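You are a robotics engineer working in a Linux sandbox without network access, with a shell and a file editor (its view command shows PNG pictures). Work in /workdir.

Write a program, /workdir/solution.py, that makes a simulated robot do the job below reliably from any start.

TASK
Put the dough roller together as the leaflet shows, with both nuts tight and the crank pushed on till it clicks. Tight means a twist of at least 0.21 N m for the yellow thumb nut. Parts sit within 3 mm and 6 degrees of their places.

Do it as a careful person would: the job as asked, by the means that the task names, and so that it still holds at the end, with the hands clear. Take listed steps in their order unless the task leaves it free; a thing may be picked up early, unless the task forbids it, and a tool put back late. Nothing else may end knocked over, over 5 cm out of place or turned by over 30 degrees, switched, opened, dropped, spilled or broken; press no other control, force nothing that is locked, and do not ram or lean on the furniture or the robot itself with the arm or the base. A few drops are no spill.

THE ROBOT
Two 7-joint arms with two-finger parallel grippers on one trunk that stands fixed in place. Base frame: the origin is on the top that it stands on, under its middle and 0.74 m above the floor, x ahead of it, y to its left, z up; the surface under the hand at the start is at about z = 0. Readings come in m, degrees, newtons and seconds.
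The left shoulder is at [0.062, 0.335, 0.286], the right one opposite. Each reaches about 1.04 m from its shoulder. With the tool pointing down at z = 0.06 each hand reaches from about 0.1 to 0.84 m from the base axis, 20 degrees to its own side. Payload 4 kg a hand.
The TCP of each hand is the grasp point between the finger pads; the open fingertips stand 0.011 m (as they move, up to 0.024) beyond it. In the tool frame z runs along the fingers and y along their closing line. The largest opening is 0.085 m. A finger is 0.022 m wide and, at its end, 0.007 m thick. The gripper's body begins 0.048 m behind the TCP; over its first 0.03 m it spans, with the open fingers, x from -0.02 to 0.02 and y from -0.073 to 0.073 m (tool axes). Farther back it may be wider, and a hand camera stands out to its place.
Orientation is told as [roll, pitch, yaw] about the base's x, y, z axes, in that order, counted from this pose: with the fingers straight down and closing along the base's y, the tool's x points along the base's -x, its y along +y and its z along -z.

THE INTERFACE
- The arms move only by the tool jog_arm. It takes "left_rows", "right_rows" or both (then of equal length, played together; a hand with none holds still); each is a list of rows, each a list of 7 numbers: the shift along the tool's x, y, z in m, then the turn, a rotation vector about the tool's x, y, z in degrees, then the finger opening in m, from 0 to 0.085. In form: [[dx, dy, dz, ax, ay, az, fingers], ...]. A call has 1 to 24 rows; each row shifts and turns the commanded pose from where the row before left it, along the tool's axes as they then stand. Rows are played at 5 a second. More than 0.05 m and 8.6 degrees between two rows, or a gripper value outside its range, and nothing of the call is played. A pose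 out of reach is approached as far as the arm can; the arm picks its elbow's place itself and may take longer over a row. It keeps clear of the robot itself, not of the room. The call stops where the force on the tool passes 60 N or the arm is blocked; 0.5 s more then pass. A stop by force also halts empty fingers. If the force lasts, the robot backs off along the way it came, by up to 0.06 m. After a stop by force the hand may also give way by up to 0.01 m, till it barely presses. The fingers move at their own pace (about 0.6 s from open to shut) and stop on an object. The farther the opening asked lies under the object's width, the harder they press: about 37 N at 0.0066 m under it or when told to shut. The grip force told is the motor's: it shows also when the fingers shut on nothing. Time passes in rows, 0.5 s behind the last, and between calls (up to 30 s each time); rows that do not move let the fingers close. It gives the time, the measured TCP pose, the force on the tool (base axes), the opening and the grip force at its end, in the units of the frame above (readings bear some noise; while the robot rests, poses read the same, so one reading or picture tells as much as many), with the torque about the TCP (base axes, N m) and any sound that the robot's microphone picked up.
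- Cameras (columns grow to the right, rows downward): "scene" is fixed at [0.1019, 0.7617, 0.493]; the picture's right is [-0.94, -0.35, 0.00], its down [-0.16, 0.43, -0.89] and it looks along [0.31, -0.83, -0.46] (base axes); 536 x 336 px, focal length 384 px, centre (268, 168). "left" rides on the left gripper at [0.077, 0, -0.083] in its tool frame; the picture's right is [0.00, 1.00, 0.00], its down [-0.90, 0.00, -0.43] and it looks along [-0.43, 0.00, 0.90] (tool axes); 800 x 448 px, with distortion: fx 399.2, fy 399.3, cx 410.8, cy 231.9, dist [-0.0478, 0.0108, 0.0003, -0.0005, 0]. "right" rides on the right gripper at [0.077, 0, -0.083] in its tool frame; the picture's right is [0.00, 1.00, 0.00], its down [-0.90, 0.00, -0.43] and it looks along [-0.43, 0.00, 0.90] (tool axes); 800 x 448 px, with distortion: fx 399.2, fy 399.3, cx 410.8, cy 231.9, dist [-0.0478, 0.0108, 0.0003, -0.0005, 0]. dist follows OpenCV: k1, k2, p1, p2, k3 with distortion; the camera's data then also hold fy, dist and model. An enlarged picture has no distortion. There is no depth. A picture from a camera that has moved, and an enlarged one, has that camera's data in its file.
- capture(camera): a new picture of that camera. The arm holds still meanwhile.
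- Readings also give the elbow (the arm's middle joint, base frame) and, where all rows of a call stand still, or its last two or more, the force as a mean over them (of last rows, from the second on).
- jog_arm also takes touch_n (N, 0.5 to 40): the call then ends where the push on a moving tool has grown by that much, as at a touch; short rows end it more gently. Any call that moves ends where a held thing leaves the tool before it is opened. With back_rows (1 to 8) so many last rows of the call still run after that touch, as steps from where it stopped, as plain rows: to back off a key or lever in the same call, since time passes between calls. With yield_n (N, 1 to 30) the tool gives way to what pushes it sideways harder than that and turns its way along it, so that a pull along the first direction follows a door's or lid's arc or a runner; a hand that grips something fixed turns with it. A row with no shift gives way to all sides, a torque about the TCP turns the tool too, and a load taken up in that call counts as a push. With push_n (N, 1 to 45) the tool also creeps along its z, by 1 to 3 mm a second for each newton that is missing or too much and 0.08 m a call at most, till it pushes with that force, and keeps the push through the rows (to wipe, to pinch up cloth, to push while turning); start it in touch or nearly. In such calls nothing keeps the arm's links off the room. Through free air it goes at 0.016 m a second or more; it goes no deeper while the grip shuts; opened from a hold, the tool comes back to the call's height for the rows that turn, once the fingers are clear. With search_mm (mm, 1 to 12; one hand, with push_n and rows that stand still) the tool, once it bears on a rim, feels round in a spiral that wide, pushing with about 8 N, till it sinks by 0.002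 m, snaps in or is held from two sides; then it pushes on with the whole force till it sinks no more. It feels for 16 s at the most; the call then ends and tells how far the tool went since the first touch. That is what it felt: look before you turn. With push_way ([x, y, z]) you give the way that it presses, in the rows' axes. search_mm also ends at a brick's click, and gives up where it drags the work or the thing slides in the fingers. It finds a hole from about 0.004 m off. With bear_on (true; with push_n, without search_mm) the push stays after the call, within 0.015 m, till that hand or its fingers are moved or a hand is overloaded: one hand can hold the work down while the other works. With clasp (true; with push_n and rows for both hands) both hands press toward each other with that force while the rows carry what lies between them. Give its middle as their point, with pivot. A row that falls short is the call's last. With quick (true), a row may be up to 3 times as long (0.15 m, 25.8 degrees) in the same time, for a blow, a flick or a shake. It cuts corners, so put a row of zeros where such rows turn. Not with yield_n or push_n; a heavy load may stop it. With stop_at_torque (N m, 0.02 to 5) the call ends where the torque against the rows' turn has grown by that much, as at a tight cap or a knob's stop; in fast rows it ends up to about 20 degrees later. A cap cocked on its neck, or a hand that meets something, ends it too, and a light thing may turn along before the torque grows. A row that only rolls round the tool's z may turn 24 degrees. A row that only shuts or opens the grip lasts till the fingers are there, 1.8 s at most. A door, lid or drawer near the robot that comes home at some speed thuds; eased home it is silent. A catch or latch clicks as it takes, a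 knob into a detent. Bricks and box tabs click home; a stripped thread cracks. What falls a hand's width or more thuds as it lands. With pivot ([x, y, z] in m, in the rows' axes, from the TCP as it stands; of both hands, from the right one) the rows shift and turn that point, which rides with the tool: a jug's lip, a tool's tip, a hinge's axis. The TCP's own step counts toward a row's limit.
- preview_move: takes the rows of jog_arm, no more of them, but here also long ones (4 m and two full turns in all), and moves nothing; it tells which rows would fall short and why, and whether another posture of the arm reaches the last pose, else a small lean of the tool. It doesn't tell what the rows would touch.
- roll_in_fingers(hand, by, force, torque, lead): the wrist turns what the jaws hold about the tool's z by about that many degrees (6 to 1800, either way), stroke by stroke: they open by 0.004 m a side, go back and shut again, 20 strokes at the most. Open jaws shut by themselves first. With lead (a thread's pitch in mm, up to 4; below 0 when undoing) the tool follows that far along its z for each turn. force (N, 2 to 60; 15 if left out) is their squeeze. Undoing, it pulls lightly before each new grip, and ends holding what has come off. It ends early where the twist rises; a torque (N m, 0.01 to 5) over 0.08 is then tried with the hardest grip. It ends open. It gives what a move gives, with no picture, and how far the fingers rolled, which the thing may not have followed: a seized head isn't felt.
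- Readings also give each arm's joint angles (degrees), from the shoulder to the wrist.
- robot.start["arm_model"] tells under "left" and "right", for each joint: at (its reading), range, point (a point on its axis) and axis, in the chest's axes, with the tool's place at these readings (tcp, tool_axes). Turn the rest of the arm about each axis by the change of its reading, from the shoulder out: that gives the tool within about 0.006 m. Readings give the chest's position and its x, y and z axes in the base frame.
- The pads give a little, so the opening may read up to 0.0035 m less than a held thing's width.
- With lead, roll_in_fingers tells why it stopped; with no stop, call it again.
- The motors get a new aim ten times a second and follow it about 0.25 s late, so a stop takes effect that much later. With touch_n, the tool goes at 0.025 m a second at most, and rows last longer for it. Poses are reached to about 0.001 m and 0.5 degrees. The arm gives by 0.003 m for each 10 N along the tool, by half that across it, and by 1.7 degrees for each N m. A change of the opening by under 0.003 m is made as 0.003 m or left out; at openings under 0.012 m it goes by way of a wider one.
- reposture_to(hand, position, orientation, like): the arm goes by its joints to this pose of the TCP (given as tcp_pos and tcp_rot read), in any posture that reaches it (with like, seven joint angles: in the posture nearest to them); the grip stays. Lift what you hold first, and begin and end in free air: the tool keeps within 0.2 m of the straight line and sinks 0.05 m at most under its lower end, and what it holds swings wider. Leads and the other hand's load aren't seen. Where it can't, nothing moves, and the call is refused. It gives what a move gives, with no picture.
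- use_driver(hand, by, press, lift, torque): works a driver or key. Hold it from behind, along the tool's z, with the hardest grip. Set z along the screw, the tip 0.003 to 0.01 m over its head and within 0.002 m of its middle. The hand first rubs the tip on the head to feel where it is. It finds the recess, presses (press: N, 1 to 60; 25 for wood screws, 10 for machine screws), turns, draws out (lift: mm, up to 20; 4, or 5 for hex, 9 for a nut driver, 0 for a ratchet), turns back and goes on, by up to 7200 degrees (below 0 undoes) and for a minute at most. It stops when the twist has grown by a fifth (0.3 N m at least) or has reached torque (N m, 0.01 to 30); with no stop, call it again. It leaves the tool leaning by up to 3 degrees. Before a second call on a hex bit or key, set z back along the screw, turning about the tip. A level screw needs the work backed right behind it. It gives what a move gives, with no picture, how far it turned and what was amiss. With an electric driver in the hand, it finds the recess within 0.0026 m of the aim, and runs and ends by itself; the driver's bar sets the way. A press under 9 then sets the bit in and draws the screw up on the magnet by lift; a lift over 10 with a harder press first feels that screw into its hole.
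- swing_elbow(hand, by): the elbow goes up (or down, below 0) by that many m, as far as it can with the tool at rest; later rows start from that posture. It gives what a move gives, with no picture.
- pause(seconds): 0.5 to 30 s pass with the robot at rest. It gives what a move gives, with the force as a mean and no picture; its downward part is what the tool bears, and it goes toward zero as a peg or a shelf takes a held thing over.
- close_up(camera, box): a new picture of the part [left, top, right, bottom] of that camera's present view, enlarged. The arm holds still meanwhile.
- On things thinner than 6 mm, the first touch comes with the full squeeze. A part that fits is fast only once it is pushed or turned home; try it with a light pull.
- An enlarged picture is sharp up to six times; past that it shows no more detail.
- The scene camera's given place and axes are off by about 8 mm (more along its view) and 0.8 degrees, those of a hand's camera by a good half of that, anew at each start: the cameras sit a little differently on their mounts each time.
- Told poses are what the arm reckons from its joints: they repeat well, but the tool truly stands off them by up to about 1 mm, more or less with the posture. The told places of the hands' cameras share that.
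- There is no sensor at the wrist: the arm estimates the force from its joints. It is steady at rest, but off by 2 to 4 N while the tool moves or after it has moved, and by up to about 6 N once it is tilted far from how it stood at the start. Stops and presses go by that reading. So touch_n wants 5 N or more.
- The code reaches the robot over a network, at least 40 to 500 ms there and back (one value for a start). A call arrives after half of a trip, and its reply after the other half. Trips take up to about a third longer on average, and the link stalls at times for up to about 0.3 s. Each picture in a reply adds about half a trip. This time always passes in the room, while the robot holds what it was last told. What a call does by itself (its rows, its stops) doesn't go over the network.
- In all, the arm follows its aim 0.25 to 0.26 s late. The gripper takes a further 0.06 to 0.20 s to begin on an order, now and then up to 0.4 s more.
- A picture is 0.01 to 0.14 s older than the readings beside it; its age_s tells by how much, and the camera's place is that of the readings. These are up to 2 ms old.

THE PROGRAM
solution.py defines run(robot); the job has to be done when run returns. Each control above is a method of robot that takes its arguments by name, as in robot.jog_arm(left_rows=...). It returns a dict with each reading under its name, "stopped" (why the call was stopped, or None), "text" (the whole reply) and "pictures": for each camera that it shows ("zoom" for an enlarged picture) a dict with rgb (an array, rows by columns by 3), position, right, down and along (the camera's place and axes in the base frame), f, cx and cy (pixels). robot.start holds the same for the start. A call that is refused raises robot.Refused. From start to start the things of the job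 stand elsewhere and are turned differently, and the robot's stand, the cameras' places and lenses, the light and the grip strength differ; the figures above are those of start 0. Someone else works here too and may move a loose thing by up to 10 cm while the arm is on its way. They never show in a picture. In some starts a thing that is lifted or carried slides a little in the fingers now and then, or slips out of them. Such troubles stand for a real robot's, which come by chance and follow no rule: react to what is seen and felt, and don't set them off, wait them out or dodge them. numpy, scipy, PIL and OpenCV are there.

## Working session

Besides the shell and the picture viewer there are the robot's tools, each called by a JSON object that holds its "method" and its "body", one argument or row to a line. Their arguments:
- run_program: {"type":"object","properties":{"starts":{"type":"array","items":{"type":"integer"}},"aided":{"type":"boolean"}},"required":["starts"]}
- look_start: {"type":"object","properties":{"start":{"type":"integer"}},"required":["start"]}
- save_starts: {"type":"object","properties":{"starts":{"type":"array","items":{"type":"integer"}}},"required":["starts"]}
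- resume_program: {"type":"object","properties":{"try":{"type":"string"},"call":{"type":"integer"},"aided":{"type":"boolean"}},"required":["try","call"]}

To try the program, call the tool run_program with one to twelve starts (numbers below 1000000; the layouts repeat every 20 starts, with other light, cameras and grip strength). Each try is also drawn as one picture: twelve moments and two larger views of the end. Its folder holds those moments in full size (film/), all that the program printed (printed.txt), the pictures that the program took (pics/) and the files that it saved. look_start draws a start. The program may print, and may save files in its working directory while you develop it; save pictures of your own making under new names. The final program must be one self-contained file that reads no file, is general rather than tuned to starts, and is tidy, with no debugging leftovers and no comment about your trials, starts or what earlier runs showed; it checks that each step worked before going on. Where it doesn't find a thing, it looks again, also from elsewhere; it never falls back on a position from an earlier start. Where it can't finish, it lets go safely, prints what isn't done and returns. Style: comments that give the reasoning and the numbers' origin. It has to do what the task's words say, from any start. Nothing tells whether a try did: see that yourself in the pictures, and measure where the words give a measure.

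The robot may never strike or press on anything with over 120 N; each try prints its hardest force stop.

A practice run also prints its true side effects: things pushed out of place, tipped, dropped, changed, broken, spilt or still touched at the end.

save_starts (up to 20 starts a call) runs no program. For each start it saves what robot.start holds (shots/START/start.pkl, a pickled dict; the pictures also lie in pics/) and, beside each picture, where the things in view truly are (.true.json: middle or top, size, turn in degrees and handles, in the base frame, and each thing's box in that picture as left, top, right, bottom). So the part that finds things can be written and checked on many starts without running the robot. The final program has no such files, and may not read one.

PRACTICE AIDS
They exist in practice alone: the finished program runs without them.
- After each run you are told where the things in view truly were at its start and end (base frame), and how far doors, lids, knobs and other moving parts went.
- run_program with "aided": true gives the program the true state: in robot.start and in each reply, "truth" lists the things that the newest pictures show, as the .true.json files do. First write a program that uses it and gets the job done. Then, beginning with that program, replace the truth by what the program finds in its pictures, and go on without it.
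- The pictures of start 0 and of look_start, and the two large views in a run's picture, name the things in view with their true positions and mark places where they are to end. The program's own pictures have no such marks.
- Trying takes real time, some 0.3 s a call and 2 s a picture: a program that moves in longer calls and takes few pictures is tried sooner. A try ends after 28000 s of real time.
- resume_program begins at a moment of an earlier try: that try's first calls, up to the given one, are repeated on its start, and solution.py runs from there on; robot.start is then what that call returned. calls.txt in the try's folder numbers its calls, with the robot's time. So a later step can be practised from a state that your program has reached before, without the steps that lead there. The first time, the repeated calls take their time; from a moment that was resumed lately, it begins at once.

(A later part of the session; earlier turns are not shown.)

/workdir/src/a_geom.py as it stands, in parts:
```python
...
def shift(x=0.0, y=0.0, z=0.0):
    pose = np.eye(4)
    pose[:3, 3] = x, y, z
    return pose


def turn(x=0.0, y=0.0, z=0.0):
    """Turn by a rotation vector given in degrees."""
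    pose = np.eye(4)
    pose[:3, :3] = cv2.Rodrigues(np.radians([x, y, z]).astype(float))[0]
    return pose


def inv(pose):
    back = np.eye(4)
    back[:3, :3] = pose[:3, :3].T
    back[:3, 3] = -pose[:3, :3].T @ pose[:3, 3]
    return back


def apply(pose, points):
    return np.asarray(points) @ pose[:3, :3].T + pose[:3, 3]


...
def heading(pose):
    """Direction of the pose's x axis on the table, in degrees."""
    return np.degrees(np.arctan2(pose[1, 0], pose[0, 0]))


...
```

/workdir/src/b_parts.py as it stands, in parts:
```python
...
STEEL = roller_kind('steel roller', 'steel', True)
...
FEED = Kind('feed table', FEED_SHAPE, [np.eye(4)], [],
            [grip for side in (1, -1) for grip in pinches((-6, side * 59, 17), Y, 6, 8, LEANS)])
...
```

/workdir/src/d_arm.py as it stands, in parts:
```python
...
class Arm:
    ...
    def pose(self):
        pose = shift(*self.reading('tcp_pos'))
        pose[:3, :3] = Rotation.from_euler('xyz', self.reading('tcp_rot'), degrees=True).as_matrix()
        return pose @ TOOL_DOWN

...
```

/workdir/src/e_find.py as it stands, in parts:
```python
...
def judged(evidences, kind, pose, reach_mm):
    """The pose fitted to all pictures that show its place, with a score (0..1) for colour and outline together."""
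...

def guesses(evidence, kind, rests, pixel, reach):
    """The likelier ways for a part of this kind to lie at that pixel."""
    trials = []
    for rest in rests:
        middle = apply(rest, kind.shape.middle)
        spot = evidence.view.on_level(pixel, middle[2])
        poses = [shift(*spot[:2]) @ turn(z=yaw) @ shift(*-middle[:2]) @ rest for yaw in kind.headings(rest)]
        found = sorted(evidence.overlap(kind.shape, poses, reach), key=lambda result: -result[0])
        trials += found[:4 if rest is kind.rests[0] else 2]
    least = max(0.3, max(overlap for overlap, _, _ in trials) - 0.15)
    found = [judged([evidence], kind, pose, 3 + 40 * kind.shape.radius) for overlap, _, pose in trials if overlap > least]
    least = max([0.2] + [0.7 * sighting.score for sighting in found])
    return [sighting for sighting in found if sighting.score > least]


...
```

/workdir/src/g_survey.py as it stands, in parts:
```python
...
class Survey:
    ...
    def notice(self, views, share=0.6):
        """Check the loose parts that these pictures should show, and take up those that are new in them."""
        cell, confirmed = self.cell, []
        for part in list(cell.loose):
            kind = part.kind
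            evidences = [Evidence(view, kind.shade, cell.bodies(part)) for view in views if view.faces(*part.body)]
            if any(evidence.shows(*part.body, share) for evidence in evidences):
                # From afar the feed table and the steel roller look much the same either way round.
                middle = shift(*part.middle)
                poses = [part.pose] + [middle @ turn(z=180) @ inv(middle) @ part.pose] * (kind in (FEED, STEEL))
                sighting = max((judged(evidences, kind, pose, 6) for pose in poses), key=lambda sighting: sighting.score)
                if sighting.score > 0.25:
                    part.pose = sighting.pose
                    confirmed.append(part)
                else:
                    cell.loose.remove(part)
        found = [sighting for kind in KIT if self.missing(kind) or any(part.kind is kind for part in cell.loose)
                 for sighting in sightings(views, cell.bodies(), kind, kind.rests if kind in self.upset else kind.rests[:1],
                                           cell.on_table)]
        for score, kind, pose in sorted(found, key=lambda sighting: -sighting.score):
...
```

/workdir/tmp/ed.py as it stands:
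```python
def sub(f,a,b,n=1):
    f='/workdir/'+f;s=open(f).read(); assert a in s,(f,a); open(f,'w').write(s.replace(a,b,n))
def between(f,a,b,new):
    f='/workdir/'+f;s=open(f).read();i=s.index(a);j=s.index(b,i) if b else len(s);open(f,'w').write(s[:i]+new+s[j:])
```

```bash
cd /workdir && ls runs/013_start12 && cat runs/013_start12/printed.txt | head -20; cat tmp/cl; tmp/cl 260 < runs/013_start12/log.txt | head -150
```

```text
calls.txt
film
film.png
fits.pkl
log.txt
pics
printed.txt
solution.py
states.pkl
#!/bin/bash
sed -E -e 's/"[a-z]* joints allow[^]]*\]//' -e "s/\{'stopped': \"stopped in row ([0-9]+) \([a-z]* hand\): the force on the tool changed.*/TOUCH\1/" -e 's/\{\}//' -e 's/  +/ /g' -e 's/\[ /[/g' | cut -c1-${1:-190}
 #327 t567 rep r [299.6 -469.8 400.1] [0. 0.3 -180. ] F [-0.4 3. -0.9] M [-0.43 -0.19 -0.17] w 21.7 0.1 
 #328 t574 rep l [163. 87.7 296.5] [0. 0.4 -145. ] F [0.1 0. -1.5] M [0. -0.01 0.09] w 31.9 0.0 
 #330 capture {'camera': 'left'}
 notice 0.1s ['thumb:0.80'] lost [] new [] shifted []
 #331 t579 rep l [270.8 100.4 313.2] [-0.2 15.6 179.8] F [-1.5 1. -1.4] M [-0.26 -0.36 -0.07] w 31.9 0.0 
 #333 capture {'camera': 'left'}
 notice 0.1s ['feed :0.54', 'feed :0.41', 'thumb:0.75'] lost [] new [] shifted []
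 #334 t587 rep l [271.1 420. 313.2] [0.2 15.4 179.8] F [-0.2 -1. -0.6] M [0.02 -0.12 -0.09] w 31.9 0.1 
 #336 capture {'camera': 'left'}
 notice 0.0s [] lost [] new [] shifted []
 #337 t594 rep l [470.6 99.6 312.4] [-0.1 15.2 -179.9] F [-0.4 1.2 -0.9] M [-0.26 0. -0.05] w 31.9 0.1 
 #339 capture {'camera': 'left'}
 notice 0.1s ['feed :0.71', 'feed :0.53'] lost [] new [('thumb nut', array([312.18, -320.95, 9. ]), 0)] shifted []
PLAN thumb nut left 0.9 [101.86 -147.51 9. ] tilt 0 slide 0.0 
 #340 t597 jog l 2 [470.6 100. 312.7] [-0.1 15.2 -179.8] F [-0.5 1.2 -0.7] M [-0.26 -0.02 -0.05] w 50.2 0.1 
 #341 t601 rep l [101.6 -147.6 179.4] [-0.1 -0.1 92.7] F [0.3 -0.4 1.1] M [0.11 0.12 -0.15] w 50.2 0.1 
 #342 t602 jog l 4 [101.6 -147.8 99.7] [-0.1 0. 92.8] F [0.3 0.6 0.1] M [-0.09 0.12 0.05] w 50.2 0.0 
 #344 capture {'camera': 'left'}
 notice 0.0s ['thumb:0.79'] lost [] new [] shifted []
 #345 t605 jog l 2 [103.4 -146.6 74.2] [-0.1 0. 93.3] F [1. 0.8 -0.2] M [-0.37 0.04 0.07] w 50.2 0.0 
 #346 t608 jog l 10 {'touch_n': 10} [101.3 -146.7 29. ] [0.4 0. 93.3] F [-0.6 1.1 1.1] M [-0.27 -0.14 -0.05] w 50.2 0.2 
 #348 capture {'camera': 'left'}
 notice 0.0s ['thumb:0.72'] lost [] new [] shifted []
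 #349 t611 jog l 2 [101.7 -146.7 29.4] [0.4 0.1 93.3] F [-0.6 0.6 1.4] M [-0.22 -0.05 -0.05] w 30.0 32.2 
 #350 t613 jog l 7 [103.1 -146.5 109.1] [-0.1 0. 93.3] F [-0.9 0.6 -2.6] M [-0.21 -0.3 -0.05] w 30.0 31.9 
 #352 close_up {'camera': 'left', 'box': [310, 265, 477, 359]}
 fit see_load thumb nut q 0.68 moved [0.55 -0.68 1.85] [-1.21 -0.18 0.05]
 #353 t619 rep l [312.9 36.2 220.8] [0. -1.5 90.1] F [0.2 0.6 -1.6] M [-0.21 -0.21 -0.05] w 30.0 31.5 
 #355 close_up {'camera': 'left', 'box': [186, 177, 593, 405]}
 fit see_load thumb nut q 0.69 moved [-0.32 0.12 -0.78] [0.03 0.19 -0.03]
 fit see_both frame q 0.0 moved [0. 0. 0.] [0. 0. 0.]
 #356 t622 jog l 1 [312.9 36. 221.4] [0.2 -0.8 90. ] F [-0.1 0.4 -1.4] M [-0.14 -0.03 -0.08] w 30.0 31.7 
 #357 t623 jog l 4 {'touch_n': 10} [313.7 35.4 201.5] [-0.2 -1.1 90. ] F [-0.2 0.1 -0.7] M [0.11 0.01 0.04] w 30.0 32.0 
 #359 close_up {'camera': 'left', 'box': [190, 176, 593, 402]}
 fit see_load thumb nut q 0.7 moved [0.03 -0.15 0.51] [-0.13 -0.02 -0.05]
 fit see_both frame q 0.93 moved [0.11 -0.38 -0.05] [-0. -0.01 -0.02]
 #360 t626 jog l 1 [313.4 35. 201.7] [0. -1.4 90. ] F [0.7 0.5 -2.3] M [-0.06 0.11 0.07] w 30.0 32.1 
 #361 t627 jog l 1 [313. 36.1 200.4] [0. -1.5 90. ] F [1.2 -0.8 -2.3] M [0.16 0.16 0.04] w 30.0 31.7 
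 #362 t628 jog l 1 [313.6 35. 201.7] [0. -1.4 90. ] F [1.1 -0.6 -2.7] M [0.04 0.33 -0.13] w 30.0 32.1 
 #363 t628 jog l 1 [313. 35.4 199.9] [-0.2 -1.1 90.5] F [1.5 -0.8 -1.9] M [0.03 0.17 -0.09] w 30.0 31.5 
SNAP n9 363
 #364 t630 jog l 5 {'touch_n': 8} [313.5 34.3 193.6] [0. -1.3 90. ] F [0.2 0.4 0.7] M [-0.09 0.03 0.04] w 30.0 31.6 TOUCH4
OFF [0.25 -1.05 11.04]
 #366 capture {'camera': 'left'}
 TRUTH yellow thumb nut [0.313, 0.035, 0.173] -153.0 0
 TRUTH yellow thumb nut [0.313, -0.319, 0.009] 164.0 0
 #367 t683 rol l {'by': 720, 'lead': 1.25, 'torque': 0.3} [313.3 34.5 190.3] [1.3 1.1 -90.3] F [-1.1 0.3 -2.9] M [-0.17 -0.18 -0.2 ] w 44.5 0.1 {'fingers rolled': 720.0, 'strokes': 5}
 TEXT ['fingers rolled: 720.0', 'strokes: 5']
OFF [0.21 0.55 7.77]
 #369 close_up {'camera': 'left', 'box': [217, 223, 567, 419]}
 TRUTH yellow thumb nut [0.313, 0.035, 0.171] -156.0 0
 TRUTH yellow thumb nut [0.313, -0.319, 0.009] 164.0 0
 #370 t743 rol l {'by': 720, 'lead': 1.25, 'torque': 0.3} [313.4 35.1 187.4] [1.8 0.6 -90.3] F [-0.5 0. -1.9] M [-0.13 -0.07 -0.02] w 44.1 0.1 {'fingers rolled': 720.0, 'strokes': 5}
 TEXT ['fingers rolled: 720.0', 'strokes: 5']
OFF [0.55 0.9 4.86]
 #372 close_up {'camera': 'left', 'box': [213, 228, 570, 428]}
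 TRUTH yellow thumb nut [0.313, 0.035, 0.168] -163.0 0
 TRUTH yellow thumb nut [0.313, -0.319, 0.009] 164.0 0
 #373 t813 rol l {'by': 720, 'lead': 1.25, 'torque': 0.3} [313.7 34.7 184.3] [0.7 -1.3 -33.1] F [-1.4 0.9 -1.3] M [-0.24 -0.24 -0.11] w 44.1 0.0 {'stopped': 'the twist at the wrist rose to the torque asked for', 'fingers rolled': 683.0, 'strokes': 6}
 TEXT ['fingers rolled: 683.0', 'strokes: 6', 'stopped: the twist at the wrist rose to the torque asked for']
OFF [0.17 -0.38 1.73]
 #375 close_up {'camera': 'left', 'box': [213, 232, 573, 434]}
 TRUTH yellow thumb nut [0.313, 0.035, 0.166] -168.0 0
 TRUTH yellow thumb nut [0.313, -0.319, 0.009] 164.0 0
 #376 t816 jog l 2 [313.7 34.7 184.2] [0.7 -1.3 -33.1] F [-1.3 1.1 -1.3] M [-0.27 -0.23 -0.09] w 38.0 0.1 
 #377 t817 jog l 3 [313.2 35.1 234.8] [0.7 -1.4 -33.1] F [0.1 1.9 -0.8] M [-0.4 -0.03 -0.13] w 38.0 0.1 
SNAP s10 377
PLAN thumb nut right 2.1 [312.18 -320.95 9. ] tilt 15 slide 0.0 table
 #378 t824 rep l [299.8 470. 399.9] [0.2 -0.1 180. ] F [-1.1 -0.5 -2.1] M [-0.08 -0.33 -0.15] w 38.0 0.0 
 #379 t826 jog r 2 [299.8 -469.7 400. ] [0. 0.3 -179.9] F [-0.5 3.2 -0.8] M [-0.44 -0.22 -0.2 ] w 49.8 0.1 
 #380 t829 rep r [317.4 -323.4 102.8] [0. -14.8 149.7] F [0.1 2.4 -0.3] M [-0.27 -0.06 0. ] w 49.8 0.1 
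 #382 capture {'camera': 'right'}
 notice 0.1s ['thumb:0.78'] lost [] new [] shifted [('thumb nut', array([0.43, 1.98, 0. ]))]
 #383 t832 jog r 1 [316.4 -322.2 78.7] [0.2 -15.5 147.5] F [-0.1 3. 0.6] M [-0.47 -0.16 0. ] w 49.8 0.0 
 #384 t834 jog r 10 {'touch_n': 10} [318.6 -321.5 33.4] [0. -14.8 147.6] F [-0.1 4.5 0.2] M [-0.68 -0.15 0.01] w 49.8 0.2 
 #386 capture {'camera': 'right'}
 notice 0.1s ['thumb:0.73'] lost [] new [] shifted []
 #387 t838 jog r 2 [318.6 -321.6 33.7] [0. -14.8 147.6] F [0.2 4.7 0.2] M [-0.7 -0.13 0.02] w 28.9 32.1 
 #388 t840 jog r 7 [316.4 -322.3 113.9] [0. -14.8 147.6] F [0.3 2.3 -0.5] M [-0.32 -0.01 -0.04] w 28.9 32.3 
 #390 close_up {'camera': 'right', 'box': [334, 263, 489, 350]}
 fit see_load thumb nut q 0.68 moved [0.42 0.49 0.76] [0.11 -0.4 -0.02]
 #391 t847 rep r [380.4 -494.2 102.3] [0. -15.3 -89.9] F [-0.9 3.7 0.8] M [-0.49 -0.18 -0.18] w 28.9 31.5 
 #393 close_up {'camera': 'right', 'box': [332, 264, 487, 351]}
 fit see_load thumb nut q 0.64 moved [1.15 0.56 0.03] [-0.04 -0.35 0.13]
 #394 t850 jog r 2 [379.3 -494.6 52.4] [0. -15.3 -90. ] F [-0.4 2.7 1. ] M [-0.27 -0.1 -0.26] w 28.9 31.5 
 #395 t852 jog r 8 {'touch_n': 7} [380.3 -495.4 33.5] [0.1 -15.3 -90. ] F [-0.9 3.7 6.5] M [-0.43 -0.15 -0.18] w 28.9 31.9 
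 #396 t854 jog r 2 [379.9 -495.2 33.5] [0. -15.2 -90. ] F [0.2 4.4 1. ] M [-0.53 -0.11 -0.22] w 38.0 0.0 
 #397 t856 jog r 6 [378.8 -494.9 100.2] [0.2 -15.3 -90.4] F [-0.7 3.6 0.4] M [-0.4 -0.11 -0.19] w 38.0 0.1 
 #399 capture {'camera': 'right'}
 notice 0.0s ['thumb:0.81'] lost [] new [] shifted []
PLAN thumb nut right 0.7 [379.79 -501.48 9. ] tilt 0 slide 0.0 
 #400 t860 jog r 2 [378.9 -494.9 100.3] [0.1 -15.3 -90.4] F [-0.2 3.2 1.1] M [-0.35 -0.1 -0.24] w 49.0 0.1 
 #401 t862 rep r [380. -502.1 99.6] [0. -0.2 -150.3] F [-0.8 2.5 -0.4] M [-0.27 -0.16 -0.14] w 49.0 0.0 
 #403 capture {'camera': 'right'}
 notice 0.0s ['thumb:0.78'] lost [] new [] shifted []
 #404 t865 jog r 2 [379.9 -501.6 73.6] [0. 0.3 -149.7] F [0.2 3. 0.4] M [-0.49 -0.19 -0.05] w 49.0 0.0 
 #405 t867 jog r 9 {'touch_n': 10} [379.7 -501.5 29.6] [-0.1 -0.3 -149.2] F [-0.1 1.6 -0.5] M [-0.24 -0.11 -0.08] w 49.0 0.1 
 #407 capture {'camera': 'right'}
 notice 0.0s ['thumb:0.74'] lost [] new [] shifted []
 #408 t870 jog r 2 [379.7 -501.4 29.7] [-0.1 -0.2 -149.2] F [-0.3 1.3 -0.3] M [-0.19 -0.12 -0.09] w 28.9 31.5 
 #409 t872 jog r 7 [379.8 -501.4 109.9] [0. 0.3 -149.2] F [0.3 2.6 -0.5] M [-0.4 -0.15 -0.16] w 28.9 32.3 
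 #411 close_up {'camera': 'right', 'box': [325, 271, 498, 368]}
 fit see_load thumb nut q 0.64 moved [-0.1 0.2 -0.42] [0.18 0.09 -0.01]
 #412 t876 jog r 3 [379.8 -501.3 180.7] [0. 0.3 -149.2] F [1. 3.2 -0.1] M [-0.47 0.02 -0.06] w 28.9 31.9 
 #413 t884 rep r [356.2 -115.2 222.7] [0. 0.2 120.1] F [0.8 2. -0.3] M [-0.38 -0.04 -0.12] w 28.9 32.2 
 #415 close_up {'camera': 'right', 'box': [176, 159, 652, 425]}
 fit see_load thumb nut q 0.68 moved [0.1 -0.14 0.32] [-0.85 -0.52 0.03]
 fit see_both frame q 0.72 moved [-0.48 0.12 0.47] [-0.04 0.05 0.12]
 #416 t887 jog r 1 [357.3 -115.1 223.7] [0.5 -1.1 120.1] F [-0.7 3.3 -0.9] M [-0.53 -0.19 -0.15] w 28.9 32.0 
 #417 t889 jog r 5 {'touch_n': 10} [356.8 -115. 203.3] [0.5 -1.2 120.2] F [-0.3 3.4 0.7] M [-0.53 -0.09 0.09] w 28.9 31.8 
 #419 close_up {'camera': 'right', 'box': [176, 158, 651, 423]}
 fit see_load thumb nut q 0.68 moved [0.17 -0.34 0. ] [-0.36 -0.19 0.02]
 fit see_both frame q 0.7 moved [-0.2 0.09 0. ] [-0.02 0.03 0.02]
SNAP n10 419
 #420 t892 jog r 5 {'touch_n': 8} [357. -115.5 194.4] [0.1 -1. 120.1] F [1.7 2.7 -0.7] M [-0.47 0.14 -0.12] w 28.9 31.8 TOUCH4
OFF [0.7 -0.81 9.63]
 #422 capture {'camera': 'right'}
 TRUTH yellow thumb nut [0.313, 0.035, 0.166] -169.0 0
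 TRUTH yellow thumb nut [0.356, -0.115, 0.173] -165.0 0
 #423 t955 rol r {'by': 1800, 'lead': 1.25, 'torque': 0.3} [355.7 -116.3 191.7] [0.7 -0.4 50. ] F [0.8 2.2 -0.9] M [-0.29 0. -0.17] w 44.1 0.0 {'fingers rolled': 790.0, 'strokes': 5}
 TEXT ['fingers rolled: 790.0', 'strokes: 5']
OFF [-1.12 -1.81 6.93]
 #425 close_up {'camera': 'right', 'box': [234, 232, 587, 430]}
 TRUTH yellow thumb nut [0.313, 0.035, 0.166] -168.0 0
 TRUTH yellow thumb nut [0.356, -0.115, 0.171] 125.0 0
 #426 t1016 rol r {'by': 1800, 'lead': 1.25, 'torque': 0.3} [356.2 -115.1 189.6] [0.5 -0.6 49.9] F [0.4 2.4 -0.9] M [-0.25 -0.1 -0.18] w 44.1 0.1 {'fingers rolled': 720.0, 'strokes': 5}
 TEXT ['fingers rolled: 720.0', 'strokes: 5']
OFF [-0.47 -0.6 4.83]
 #428 close_up {'camera': 'right', 'box': [230, 232, 590, 433]}
 TRUTH yellow thumb nut [0.313, 0.035, 0.166] -168.0 0
 TRUTH yellow thumb nut [0.356, -0.115, 0.168] 125.0 0
 #429 t1083 rol r {'by': 1800, 'lead': 1.25, 'torque': 0.3} [355.7 -115.3 187.8] [-1.1 0.1 165.7] F [0.3 2.9 -0.1] M [-0.42 -0.05 -0.19] w 44.1 0.1 {'stopped': 'the twist at the wrist rose to the torque asked for', 'fingers rolled': 655.0, 'strokes': 6}
 TEXT ['fingers rolled: 655.0', 'strokes: 6', 'stopped: the twist at the wrist rose to the torque asked for']
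OFF [0.05 -0.04 3.05]
 #431 close_up {'camera': 'right', 'box': [226, 230, 594, 437]}
 TRUTH yellow thumb nut [0.313, 0.035, 0.166] -168.0 0
 TRUTH yellow thumb nut [0.356, -0.115, 0.166] -180.0 0
 #432 t1086 jog r 2 [355.7 -115.3 187.7] [-1.1 0.1 165.7] F [0.3 2.9 -0.2] M [-0.43 -0.05 -0.18] w 37.2 0.0 
 #433 t1087 jog r 3 [355.9 -115.4 238.2] [-1.2 0.2 165.7] F [1.7 3.7 -0.9] M [-0.53 0.05 -0.14] w 37.2 0.1 
SNAP s11 433
PLAN feed table right 0.7 [461.29 -225.93 13. ] tilt 0 slide 0.0 
 #434 t1089 jog r 2 [355.7 -115.6 238.4] [-1.1 0.1 165.7] F [0.9 2.5 -0.4] M [-0.37 -0.04 -0.15] w 26.2 0.0 
 #435 t1090 jog r 1 [355.2 -115.4 260.1] [-1.2 0.2 165.7] F [-0.5 3.1 -0.3] M [-0.45 -0.04 -0.28] w 25.8 0.2 
 #436 t1091 rep r [413.3 -261.1 259.8] [0.2 -0.3 131.6] F [-0.6 2.6 0.6] M [-0.41 -0.2 -0.14] w 25.8 0.0 
 #437 t1093 jog r 7 [413.7 -260.4 103. ] [-0.1 0.3 131.7] F [-0.1 1.7 0. ] M [-0.26 -0.12 -0.02] w 25.8 0.0 
 #439 capture {'camera': 'right'}
 notice 0.1s ['feed :0.73', 'feed :0.64'] lost [] new [] shifted []
 #440 t1096 jog r 2 [412.6 -258.7 78.4] [-0.1 -0.2 131.2] F [1.4 1.1 -0.1] M [-0.13 -0.07 -0.1 ] w 25.8 0.1 
 #441 t1099 jog r 10 {'touch_n': 10} [412.8 -258.9 33.1] [0. -0.1 131.3] F [1.4 3.3 -0.1] M [-0.3 -0.02 -0.17] w 25.8 0.1 
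 #443 capture {'camera': 'right'}
```

View /workdir/runs/013_start12/film.png

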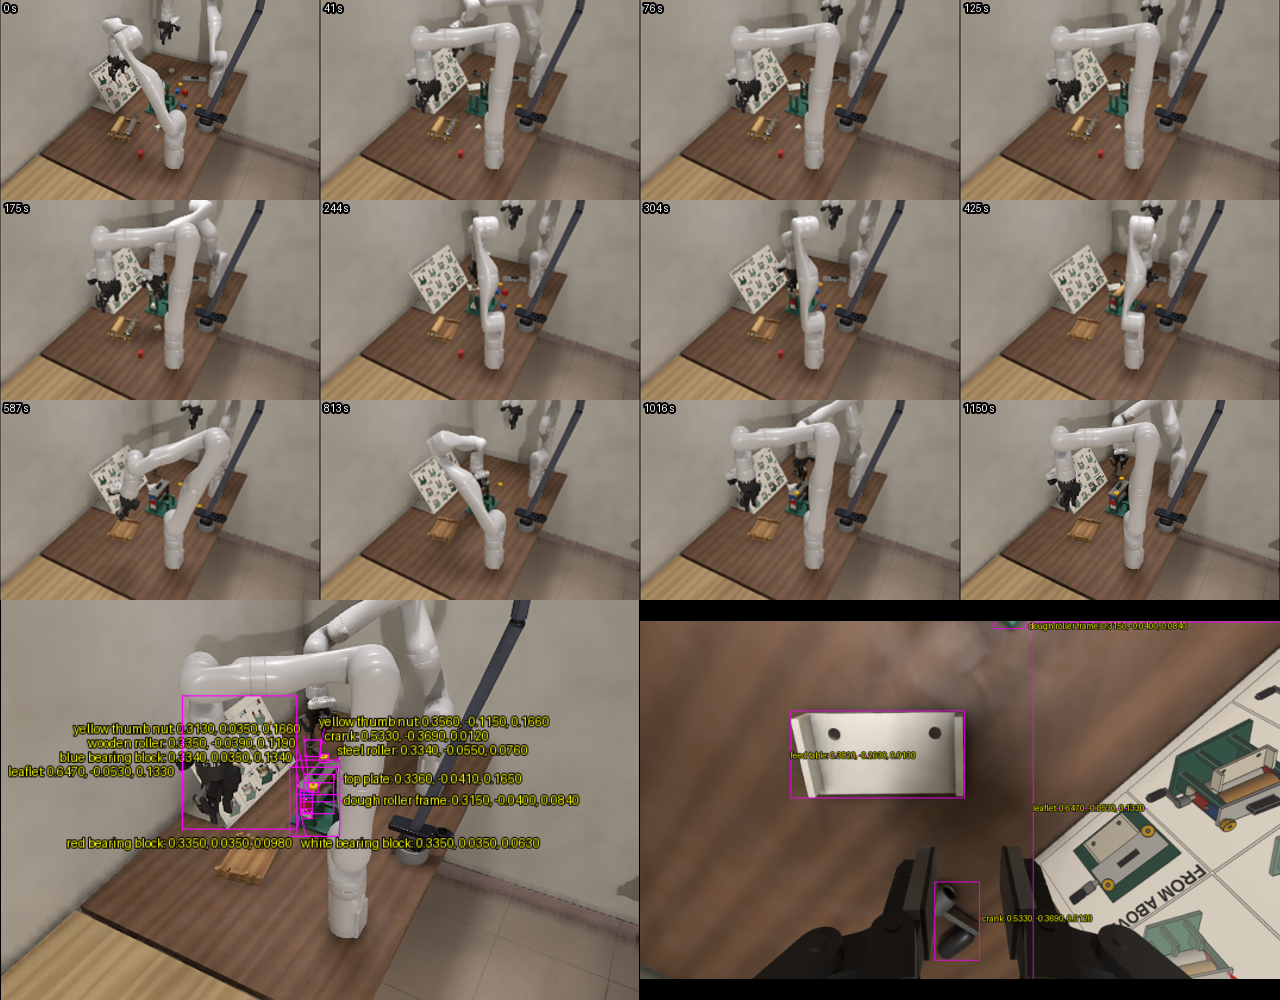

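```bash
cd /workdir && tmp/cl 260 < runs/013_start12/log.txt | tail -n +149; cat tmp/show.py
```

```text
 #441 t1099 jog r 10 {'touch_n': 10} [412.8 -258.9 33.1] [0. -0.1 131.3] F [1.4 3.3 -0.1] M [-0.3 -0.02 -0.17] w 25.8 0.1 
 #443 capture {'camera': 'right'}
 notice 0.4s ['feed :0.02', 'feed :0.02'] lost [('feed table', array([0.46, -0.22, 0.01]))] new [('feed table', array([385.73, -259.78, 13. ]), 0)] shifted []
MOVED the feed table is no longer between the fingers
 #444 t1102 jog r 3 [412.6 -258.8 102.8] [-0.1 -0.1 131.3] F [0.9 2.5 -0.2] M [-0.2 0.02 -0.29] w 26.2 0.0 
PLAN feed table right 0.7 [385.73 -259.78 13. ] tilt 0 slide 0.0 
 #445 t1104 jog r 2 [412.5 -258.8 102.7] [0. -0.1 131.3] F [-0.7 3.4 -0.5] M [-0.39 -0.17 -0.27] w 25.8 0.0 
 #446 t1113 rep r [433.5 -224.9 103. ] [0. -0.1 -48.5] F [-0.2 1.8 -0.4] M [-0.21 -0.28 -0.07] w 25.8 0.0 
 #448 capture {'camera': 'right'}
 notice 0.1s ['feed :0.48', 'feed :0.51'] lost [] new [] shifted []
MOVED the feed table lies otherwise than it seemed
 #449 t1116 jog r 3 [432.8 -225.2 173.6] [0. -0.2 -48.5] F [2.4 1.9 -2. ] M [-0.16 0.18 -0.1 ] w 26.2 0.0 
PLAN feed table right 0.8 [386.49 -260.36 13. ] tilt 0 slide 0.0 
 #450 t1118 jog r 2 [432.9 -225. 173.1] [0. -0.1 -48.5] F [2.1 2.1 -0.5] M [-0.19 0.14 -0.08] w 25.8 0.0 
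 #451 t1128 rep r [426.1 -216.6 102.6] [-0.1 0. 131.6] F [1. 3.2 -0.6] M [-0.38 0. -0.07] w 25.8 0.1 
 #453 capture {'camera': 'right'}
 notice 0.1s ['feed :0.55', 'feed :0.55'] lost [] new [] shifted []
 #454 t1130 jog r 1 [425.5 -216.2 78.9] [0. 0. 131.6] F [-0.9 3. -1.5] M [-0.26 -0.32 -0.02] w 25.8 0.1 
 #455 t1133 jog r 10 {'touch_n': 10} [426.3 -216.1 32.3] [0. 0. 131.6] F [0.8 2.4 0.8] M [-0.33 0. 0. ] w 25.8 0.2 
 #457 capture {'camera': 'right'}
 notice 0.1s ['feed :0.42', 'feed :0.42'] lost [] new [] shifted []
MOVED the feed table is no longer between the fingers
 #458 t1136 jog r 3 [425.7 -216.3 103.3] [-0.1 0.1 131.6] F [1. 3.5 -0.6] M [-0.55 0.03 -0.16] w 25.8 0.0 
PLAN feed table right 0.7 [385.71 -258.14 13. ] tilt 0 slide 0.0 
 #459 t1137 jog r 2 [425.6 -216.1 102.8] [-0.1 0. 131.6] F [1.1 3.3 -0.4] M [-0.53 0.06 -0.17] w 25.8 0.1 
 #460 t1147 rep r [433.5 -223.4 103.1] [0. 0. -48.6] F [1.9 2.7 -0.7] M [-0.25 0.15 -0.18] w 25.8 0.1 
 #462 capture {'camera': 'right'}
 notice 0.1s ['feed :0.47', 'feed :0.48'] lost [] new [] shifted [('feed table', array([1.92, -0.8 , 0. ]))]
MOVED the feed table lies otherwise than it seemed
 #463 t1150 jog r 3 [433.4 -223.5 173.5] [0.1 -0.1 -48.6] F [0.9 2.8 -1.3] M [-0.5 0.07 -0.25] w 25.8 0.0 
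Traceback (most recent call last):
 File "solution.py", line 1719, in run
 h=getready(survey,STEPS[11]);h.mount();h.arm.look();logtruth('feed');snapshot(cell,'s12')
 ^^^^^^^
AttributeError: 'NoneType' object has no attribute 'mount'

# show.py rundir cols n1 n2 ... | -list
from dev import *
KINDS={k.name:k for k in KIT}
SHAPES={k.name:k.shape for k in KIT};SHAPES.update(frame=FRAME,mast=MAST,leaflet=LEAFLET,rest=ROLLER_REST)
def records(d,name='fits.pkl'):
    out=[]
    with open(d+'/'+name,'rb') as f:
        while True:
            try: out.append(pickle.load(f))
            except EOFError: return out
def mkview(r):
    p=dict(r['picture']);p['rgb']=cv2.imdecode(p['jpg'],1);v=View(p);v.pose,v.f,v.table_hue,v.robot=r['pose'],r['f'],r['hue'],r['robot'].astype(float)
    v.screens=[(SHAPES[a],b) for a,b in r['screens']];return v
def overlay(rs,scale=1):
    im=None
    for i,r in enumerate(rs):
        v=mkview(r)
        if im is not None: v.rgb=im[:,:,::-1].astype(np.float32)
        im=draw(v,[(SHAPES[a],b) for a,b in r['bodies'] if v.faces(SHAPES[a],b) or a=='frame'],1,col=(0,255,255) if r['tag']=='frame' else (255,0,255))
    cv2.putText(im,str(rs[0]['n']),(3,18),0,.7,(0,255,0),2)
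    return cv2.resize(im,None,fx=scale,fy=scale,interpolation=cv2.INTER_AREA) if scale!=1 else im
if __name__=='__main__':
    R=records(sys.argv[1]);cols=int(sys.argv[2]);ims=[]
    for n in sys.argv[3:]:
        rs=[r for r in R if r['n']==int(n)];last={r['tag']:r for r in rs}
        ims.append(overlay(list(last.values())))
    sheet(ims,cols)
```

```bash
cd /workdir && python3 tmp/show.py runs/013_start12 2 439 443 448 453 457 462
```

```text
(no output)
```

View /workdir/tmp/a.png

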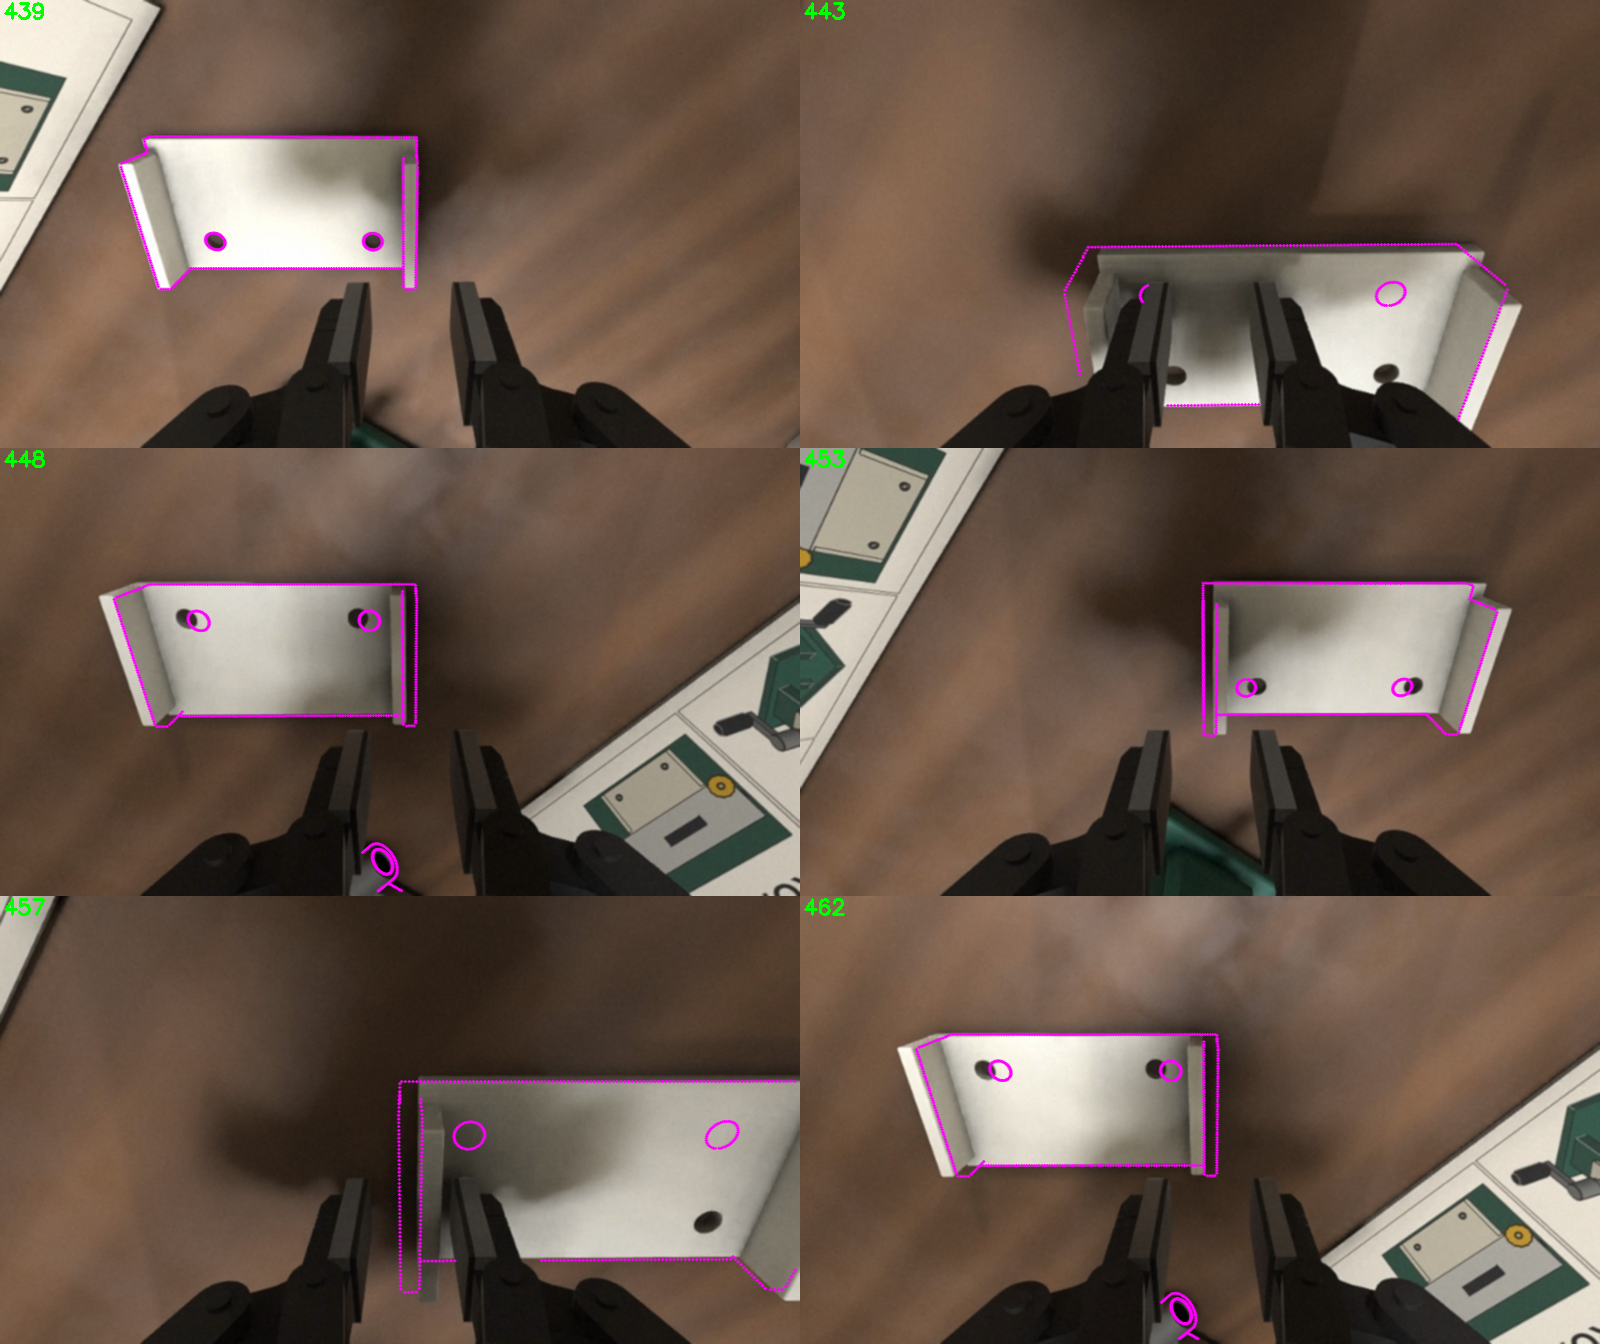

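```bash
cd /workdir && ls runs/013_start12/pics | tail -60 | tr '\n' ' '; cat tmp/dev.py; cat runs/013_start12/calls.txt | sed -n '364,378p' | cut -c1-260
```

```text
386_left.json 386_left.png 391_left.json 391_left.png 395_left.json 395_left.png 399_zoom.json 399_zoom.png 403_zoom.json 403_zoom.png 407_zoom.json 407_zoom.png 414_left.json 414_left.png 418_zoom.json 418_zoom.png 422_zoom.json 422_zoom.png 426_zoom.json 426_zoom.png 433_right.json 433_right.png 437_right.json 437_right.png 441_zoom.json 441_zoom.png 444_zoom.json 444_zoom.png 451_right.json 451_right.png 455_right.json 455_right.png 459_right.json 459_right.png 463_zoom.json 463_zoom.png 467_zoom.json 467_zoom.png 471_zoom.json 471_zoom.png 474_right.json 474_right.png 478_zoom.json 478_zoom.png 482_zoom.json 482_zoom.png 486_zoom.json 486_zoom.png 494_right.json 494_right.png 498_right.json 498_right.png 503_right.json 503_right.png 508_right.json 508_right.png 512_right.json 512_right.png 518_right.json 518_right.png import sys,glob,pickle,json,os
for _f in sorted(glob.glob('/workdir/src/*.py')):exec(compile(open(_f).read(),_f,'exec'))
np.set_printoptions(precision=3,suppress=True,linewidth=200)
def loadpic(f): return list(pickle.load(open(f,'rb'))['pictures'].values())[0]
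def draw(v,bodies,scale=1,crop=None,col=(255,0,255)):
    im=np.clip(v.rgb,0,255).astype(np.uint8)[:,:,::-1]
    P=[]
    for sh,T in bodies:
        p,n=outline(v,sh,T,600)
        if len(p):P.append(v.project(apply(T,p)))
    P=np.vstack(P) if P else np.zeros((0,2))
    o=np.zeros(2)
    if crop and len(P):
        c=(P.min(0)+P.max(0))/2;r=(P.max(0)-P.min(0)).max()*.65;scale=crop/2/r;o=c-r
        im=cv2.warpAffine(im,np.array([[scale,0,-o[0]*scale],[0,scale,-o[1]*scale]]),(crop,crop),flags=cv2.INTER_CUBIC)
    else: im=cv2.warpAffine(im,np.array([[scale,0,0],[0,scale,0.]]),(int(im.shape[1]*scale),int(im.shape[0]*scale)))
    for q in (P-o)*scale: cv2.circle(im,(int(q[0]*8),int(q[1]*8)),7,col,-1,cv2.LINE_AA,3)
    return im
def sheet(ims,c,out='/workdir/tmp/a.png'):
    H=max(i.shape[0] for i in ims);W=max(i.shape[1] for i in ims)
    o=[np.pad(i,((0,H-i.shape[0]),(0,W-i.shape[1]),(0,0))) for i in ims]
    while len(o)%c:o.append(np.zeros((H,W,3),np.uint8))
    m=np.vstack([np.hstack(o[i:i+c]) for i in range(0,len(o),c)])
    if m.shape[1]>1900: m=cv2.resize(m,None,fx=1900/m.shape[1],fy=1900/m.shape[1],interpolation=cv2.INTER_AREA)
    cv2.imwrite(out,m)
def dimfit(make,dims,groups,free,reaches=(6,4,3,2.5,2.5),camslack=None,verbose=True):
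    """groups: list of [views,pose,slack]; each group has own pose. dims dict; free names"""
    dims=dict(dims)
    for reach in reaches:
        sh=make(**dims);shs={k:make(**{**dims,k:dims[k]+.1}) for k in free}
        n=len(free)+6*len(groups);N=np.zeros((n,n));b=np.zeros(n);N[:len(free),:len(free)]=np.eye(len(free))/4
        q=[]
        for gi,g in enumerate(groups):
            views,T,sl=g;o=len(free)+6*gi;N[o:o+6,o:o+6]+=np.eye(6)
            for v in views:
                m=Match(v,sh,T,reach,600)
                if not len(m.points):continue
                gap,bel=m.misfit(T,reach*.4);px=v.project(apply(T,m.points));q.append(m.misfit(T,1.5)[1].mean())
                J=np.zeros((len(px),n));J[:,o:o+6]=m.gradient(T)@sl
                from scipy.spatial import cKDTree
                for j,k in enumerate(free):
                    p2,n2=outline(v,shs[k],T,600);px2=v.project(apply(T,p2))
                    d,i=cKDTree(np.c_[px2,n2*200]).query(np.c_[px,m.normals*200])
                    dd=((px2[i]-px)*m.normals).sum(1)/.1;lim=v.f*MM/apply(inv(v.pose)@T,m.points)[:,2]*1.5
                    J[:,j]=np.where((d<12)&(np.abs(dd)<lim),dd,0)
                N+=(J*bel[:,None]).T@J;b+=(J*bel[:,None]).T@gap
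        x=np.linalg.solve(N,b)
        for j,k in enumerate(free):dims[k]+=x[j]
        for gi,g in enumerate(groups):g[1]=nudged(g[1],g[2]@x[len(free)+6*gi:len(free)+6*gi+6])
    sd=np.sqrt(np.diag(np.linalg.inv(N)))
    if verbose:print({k:(round(float(dims[k]),2),round(float(sd[j]),2)) for j,k in enumerate(free)},'q',np.round(q,2))
    return dims
364 629.7 s jog_arm
365 631.4 s pause
366 631.5 s capture
367 682.7 s roll_in_fingers
368 684.5 s pause
369 684.6 s close_up
370 743.4 s roll_in_fingers
371 745.2 s pause
372 745.2 s close_up
373 812.7 s roll_in_fingers
374 814.5 s pause
375 814.5 s close_up
376 815.8 s jog_arm
377 816.9 s jog_arm
378 824.3 s reposture_to
```

```bash
cd /workdir && python3 - <<'E'
import cv2,numpy as np
ims=[cv2.imread(f'runs/013_start12/pics/{n}.png') for n in('418_zoom','426_zoom','478_zoom','486_zoom')]
cv2.imwrite('tmp/a.png',np.vstack([np.hstack(ims[:2]),np.hstack(ims[2:])]))
E
```

```text
(no output)
```

View /workdir/tmp/a.png

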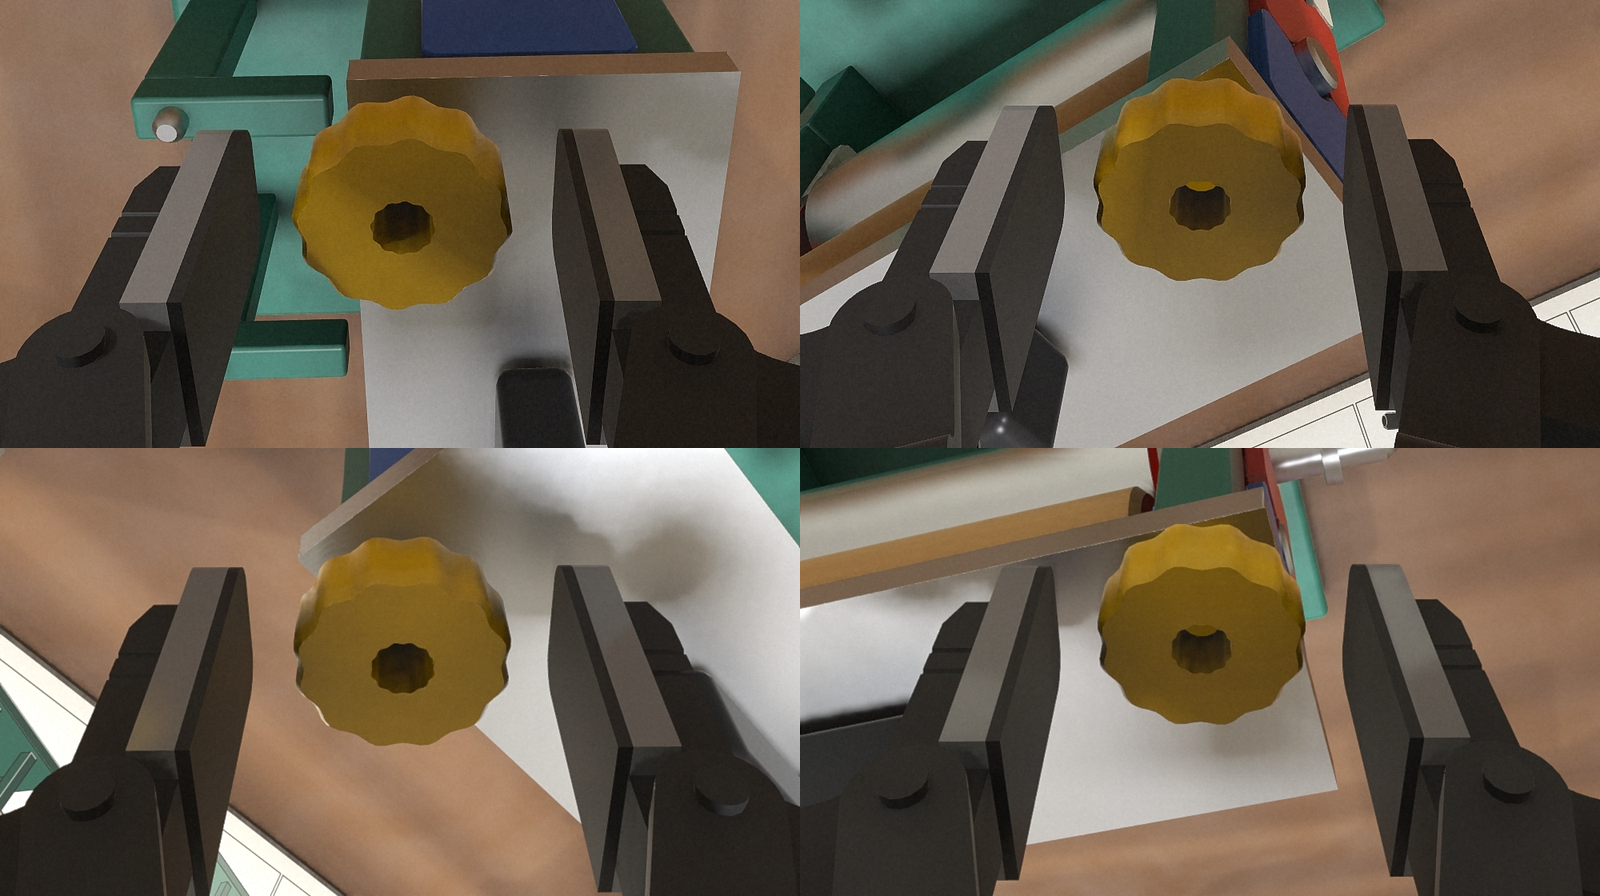

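```bash
cd /workdir && cat tmp/ed.py && python3 - <<'E'
import sys;sys.path.insert(0,'tmp')
from ed import *
sub('src/e_find.py','''def guesses(evidence''','''def rejudged(evidences, kind, pose):
    """The best sighting about a pose. A fit may settle on a neighbouring edge, so it is begun from all round."""
    middle = shift(*apply(pose, kind.shape.middle))
    # From afar the feed table and the steel roller look much the same either way round.
    poses = [pose] + [middle @ turn(z=180) @ inv(middle) @ pose] * (kind in (FEED, STEEL))
    best = max((judged(evidences, kind, pose, 6) for pose in poses), key=lambda sighting: sighting.score)
    if best.score < 0.68:
        nudges = [shift(*turn(z=heading(pose) + angle)[:3, 0] * 0.006) for angle in range(0, 360, 90)]
        others = [judged(evidences, kind, nudge @ pose, 4) for nudge in nudges for pose in poses]
        best = max([best] + others, key=lambda sighting: sighting.score)
    return best


def guesses(evidence''')
between('src/g_survey.py','''                # From afar the feed''','''                if sighting.score > 0.25:''','''                sighting = rejudged(evidences, kind, part.pose)
''') if 0 else None
E
grep -n "From afar" -A4 src/g_survey.py
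```

```text
def sub(f,a,b,n=1):
    f='/workdir/'+f;s=open(f).read(); assert a in s,(f,a); open(f,'w').write(s.replace(a,b,n))
def between(f,a,b,new):
    f='/workdir/'+f;s=open(f).read();i=s.index(a);j=s.index(b,i) if b else len(s);open(f,'w').write(s[:i]+new+s[j:])
99:                # From afar the feed table and the steel roller look much the same either way round.
100-                middle = shift(*part.middle)
101-                poses = [part.pose] + [middle @ turn(z=180) @ inv(middle) @ part.pose] * (kind in (FEED, STEEL))
102-                sighting = max((judged(evidences, kind, pose, 6) for pose in poses), key=lambda sighting: sighting.score)
103-                if sighting.score > 0.25:
```

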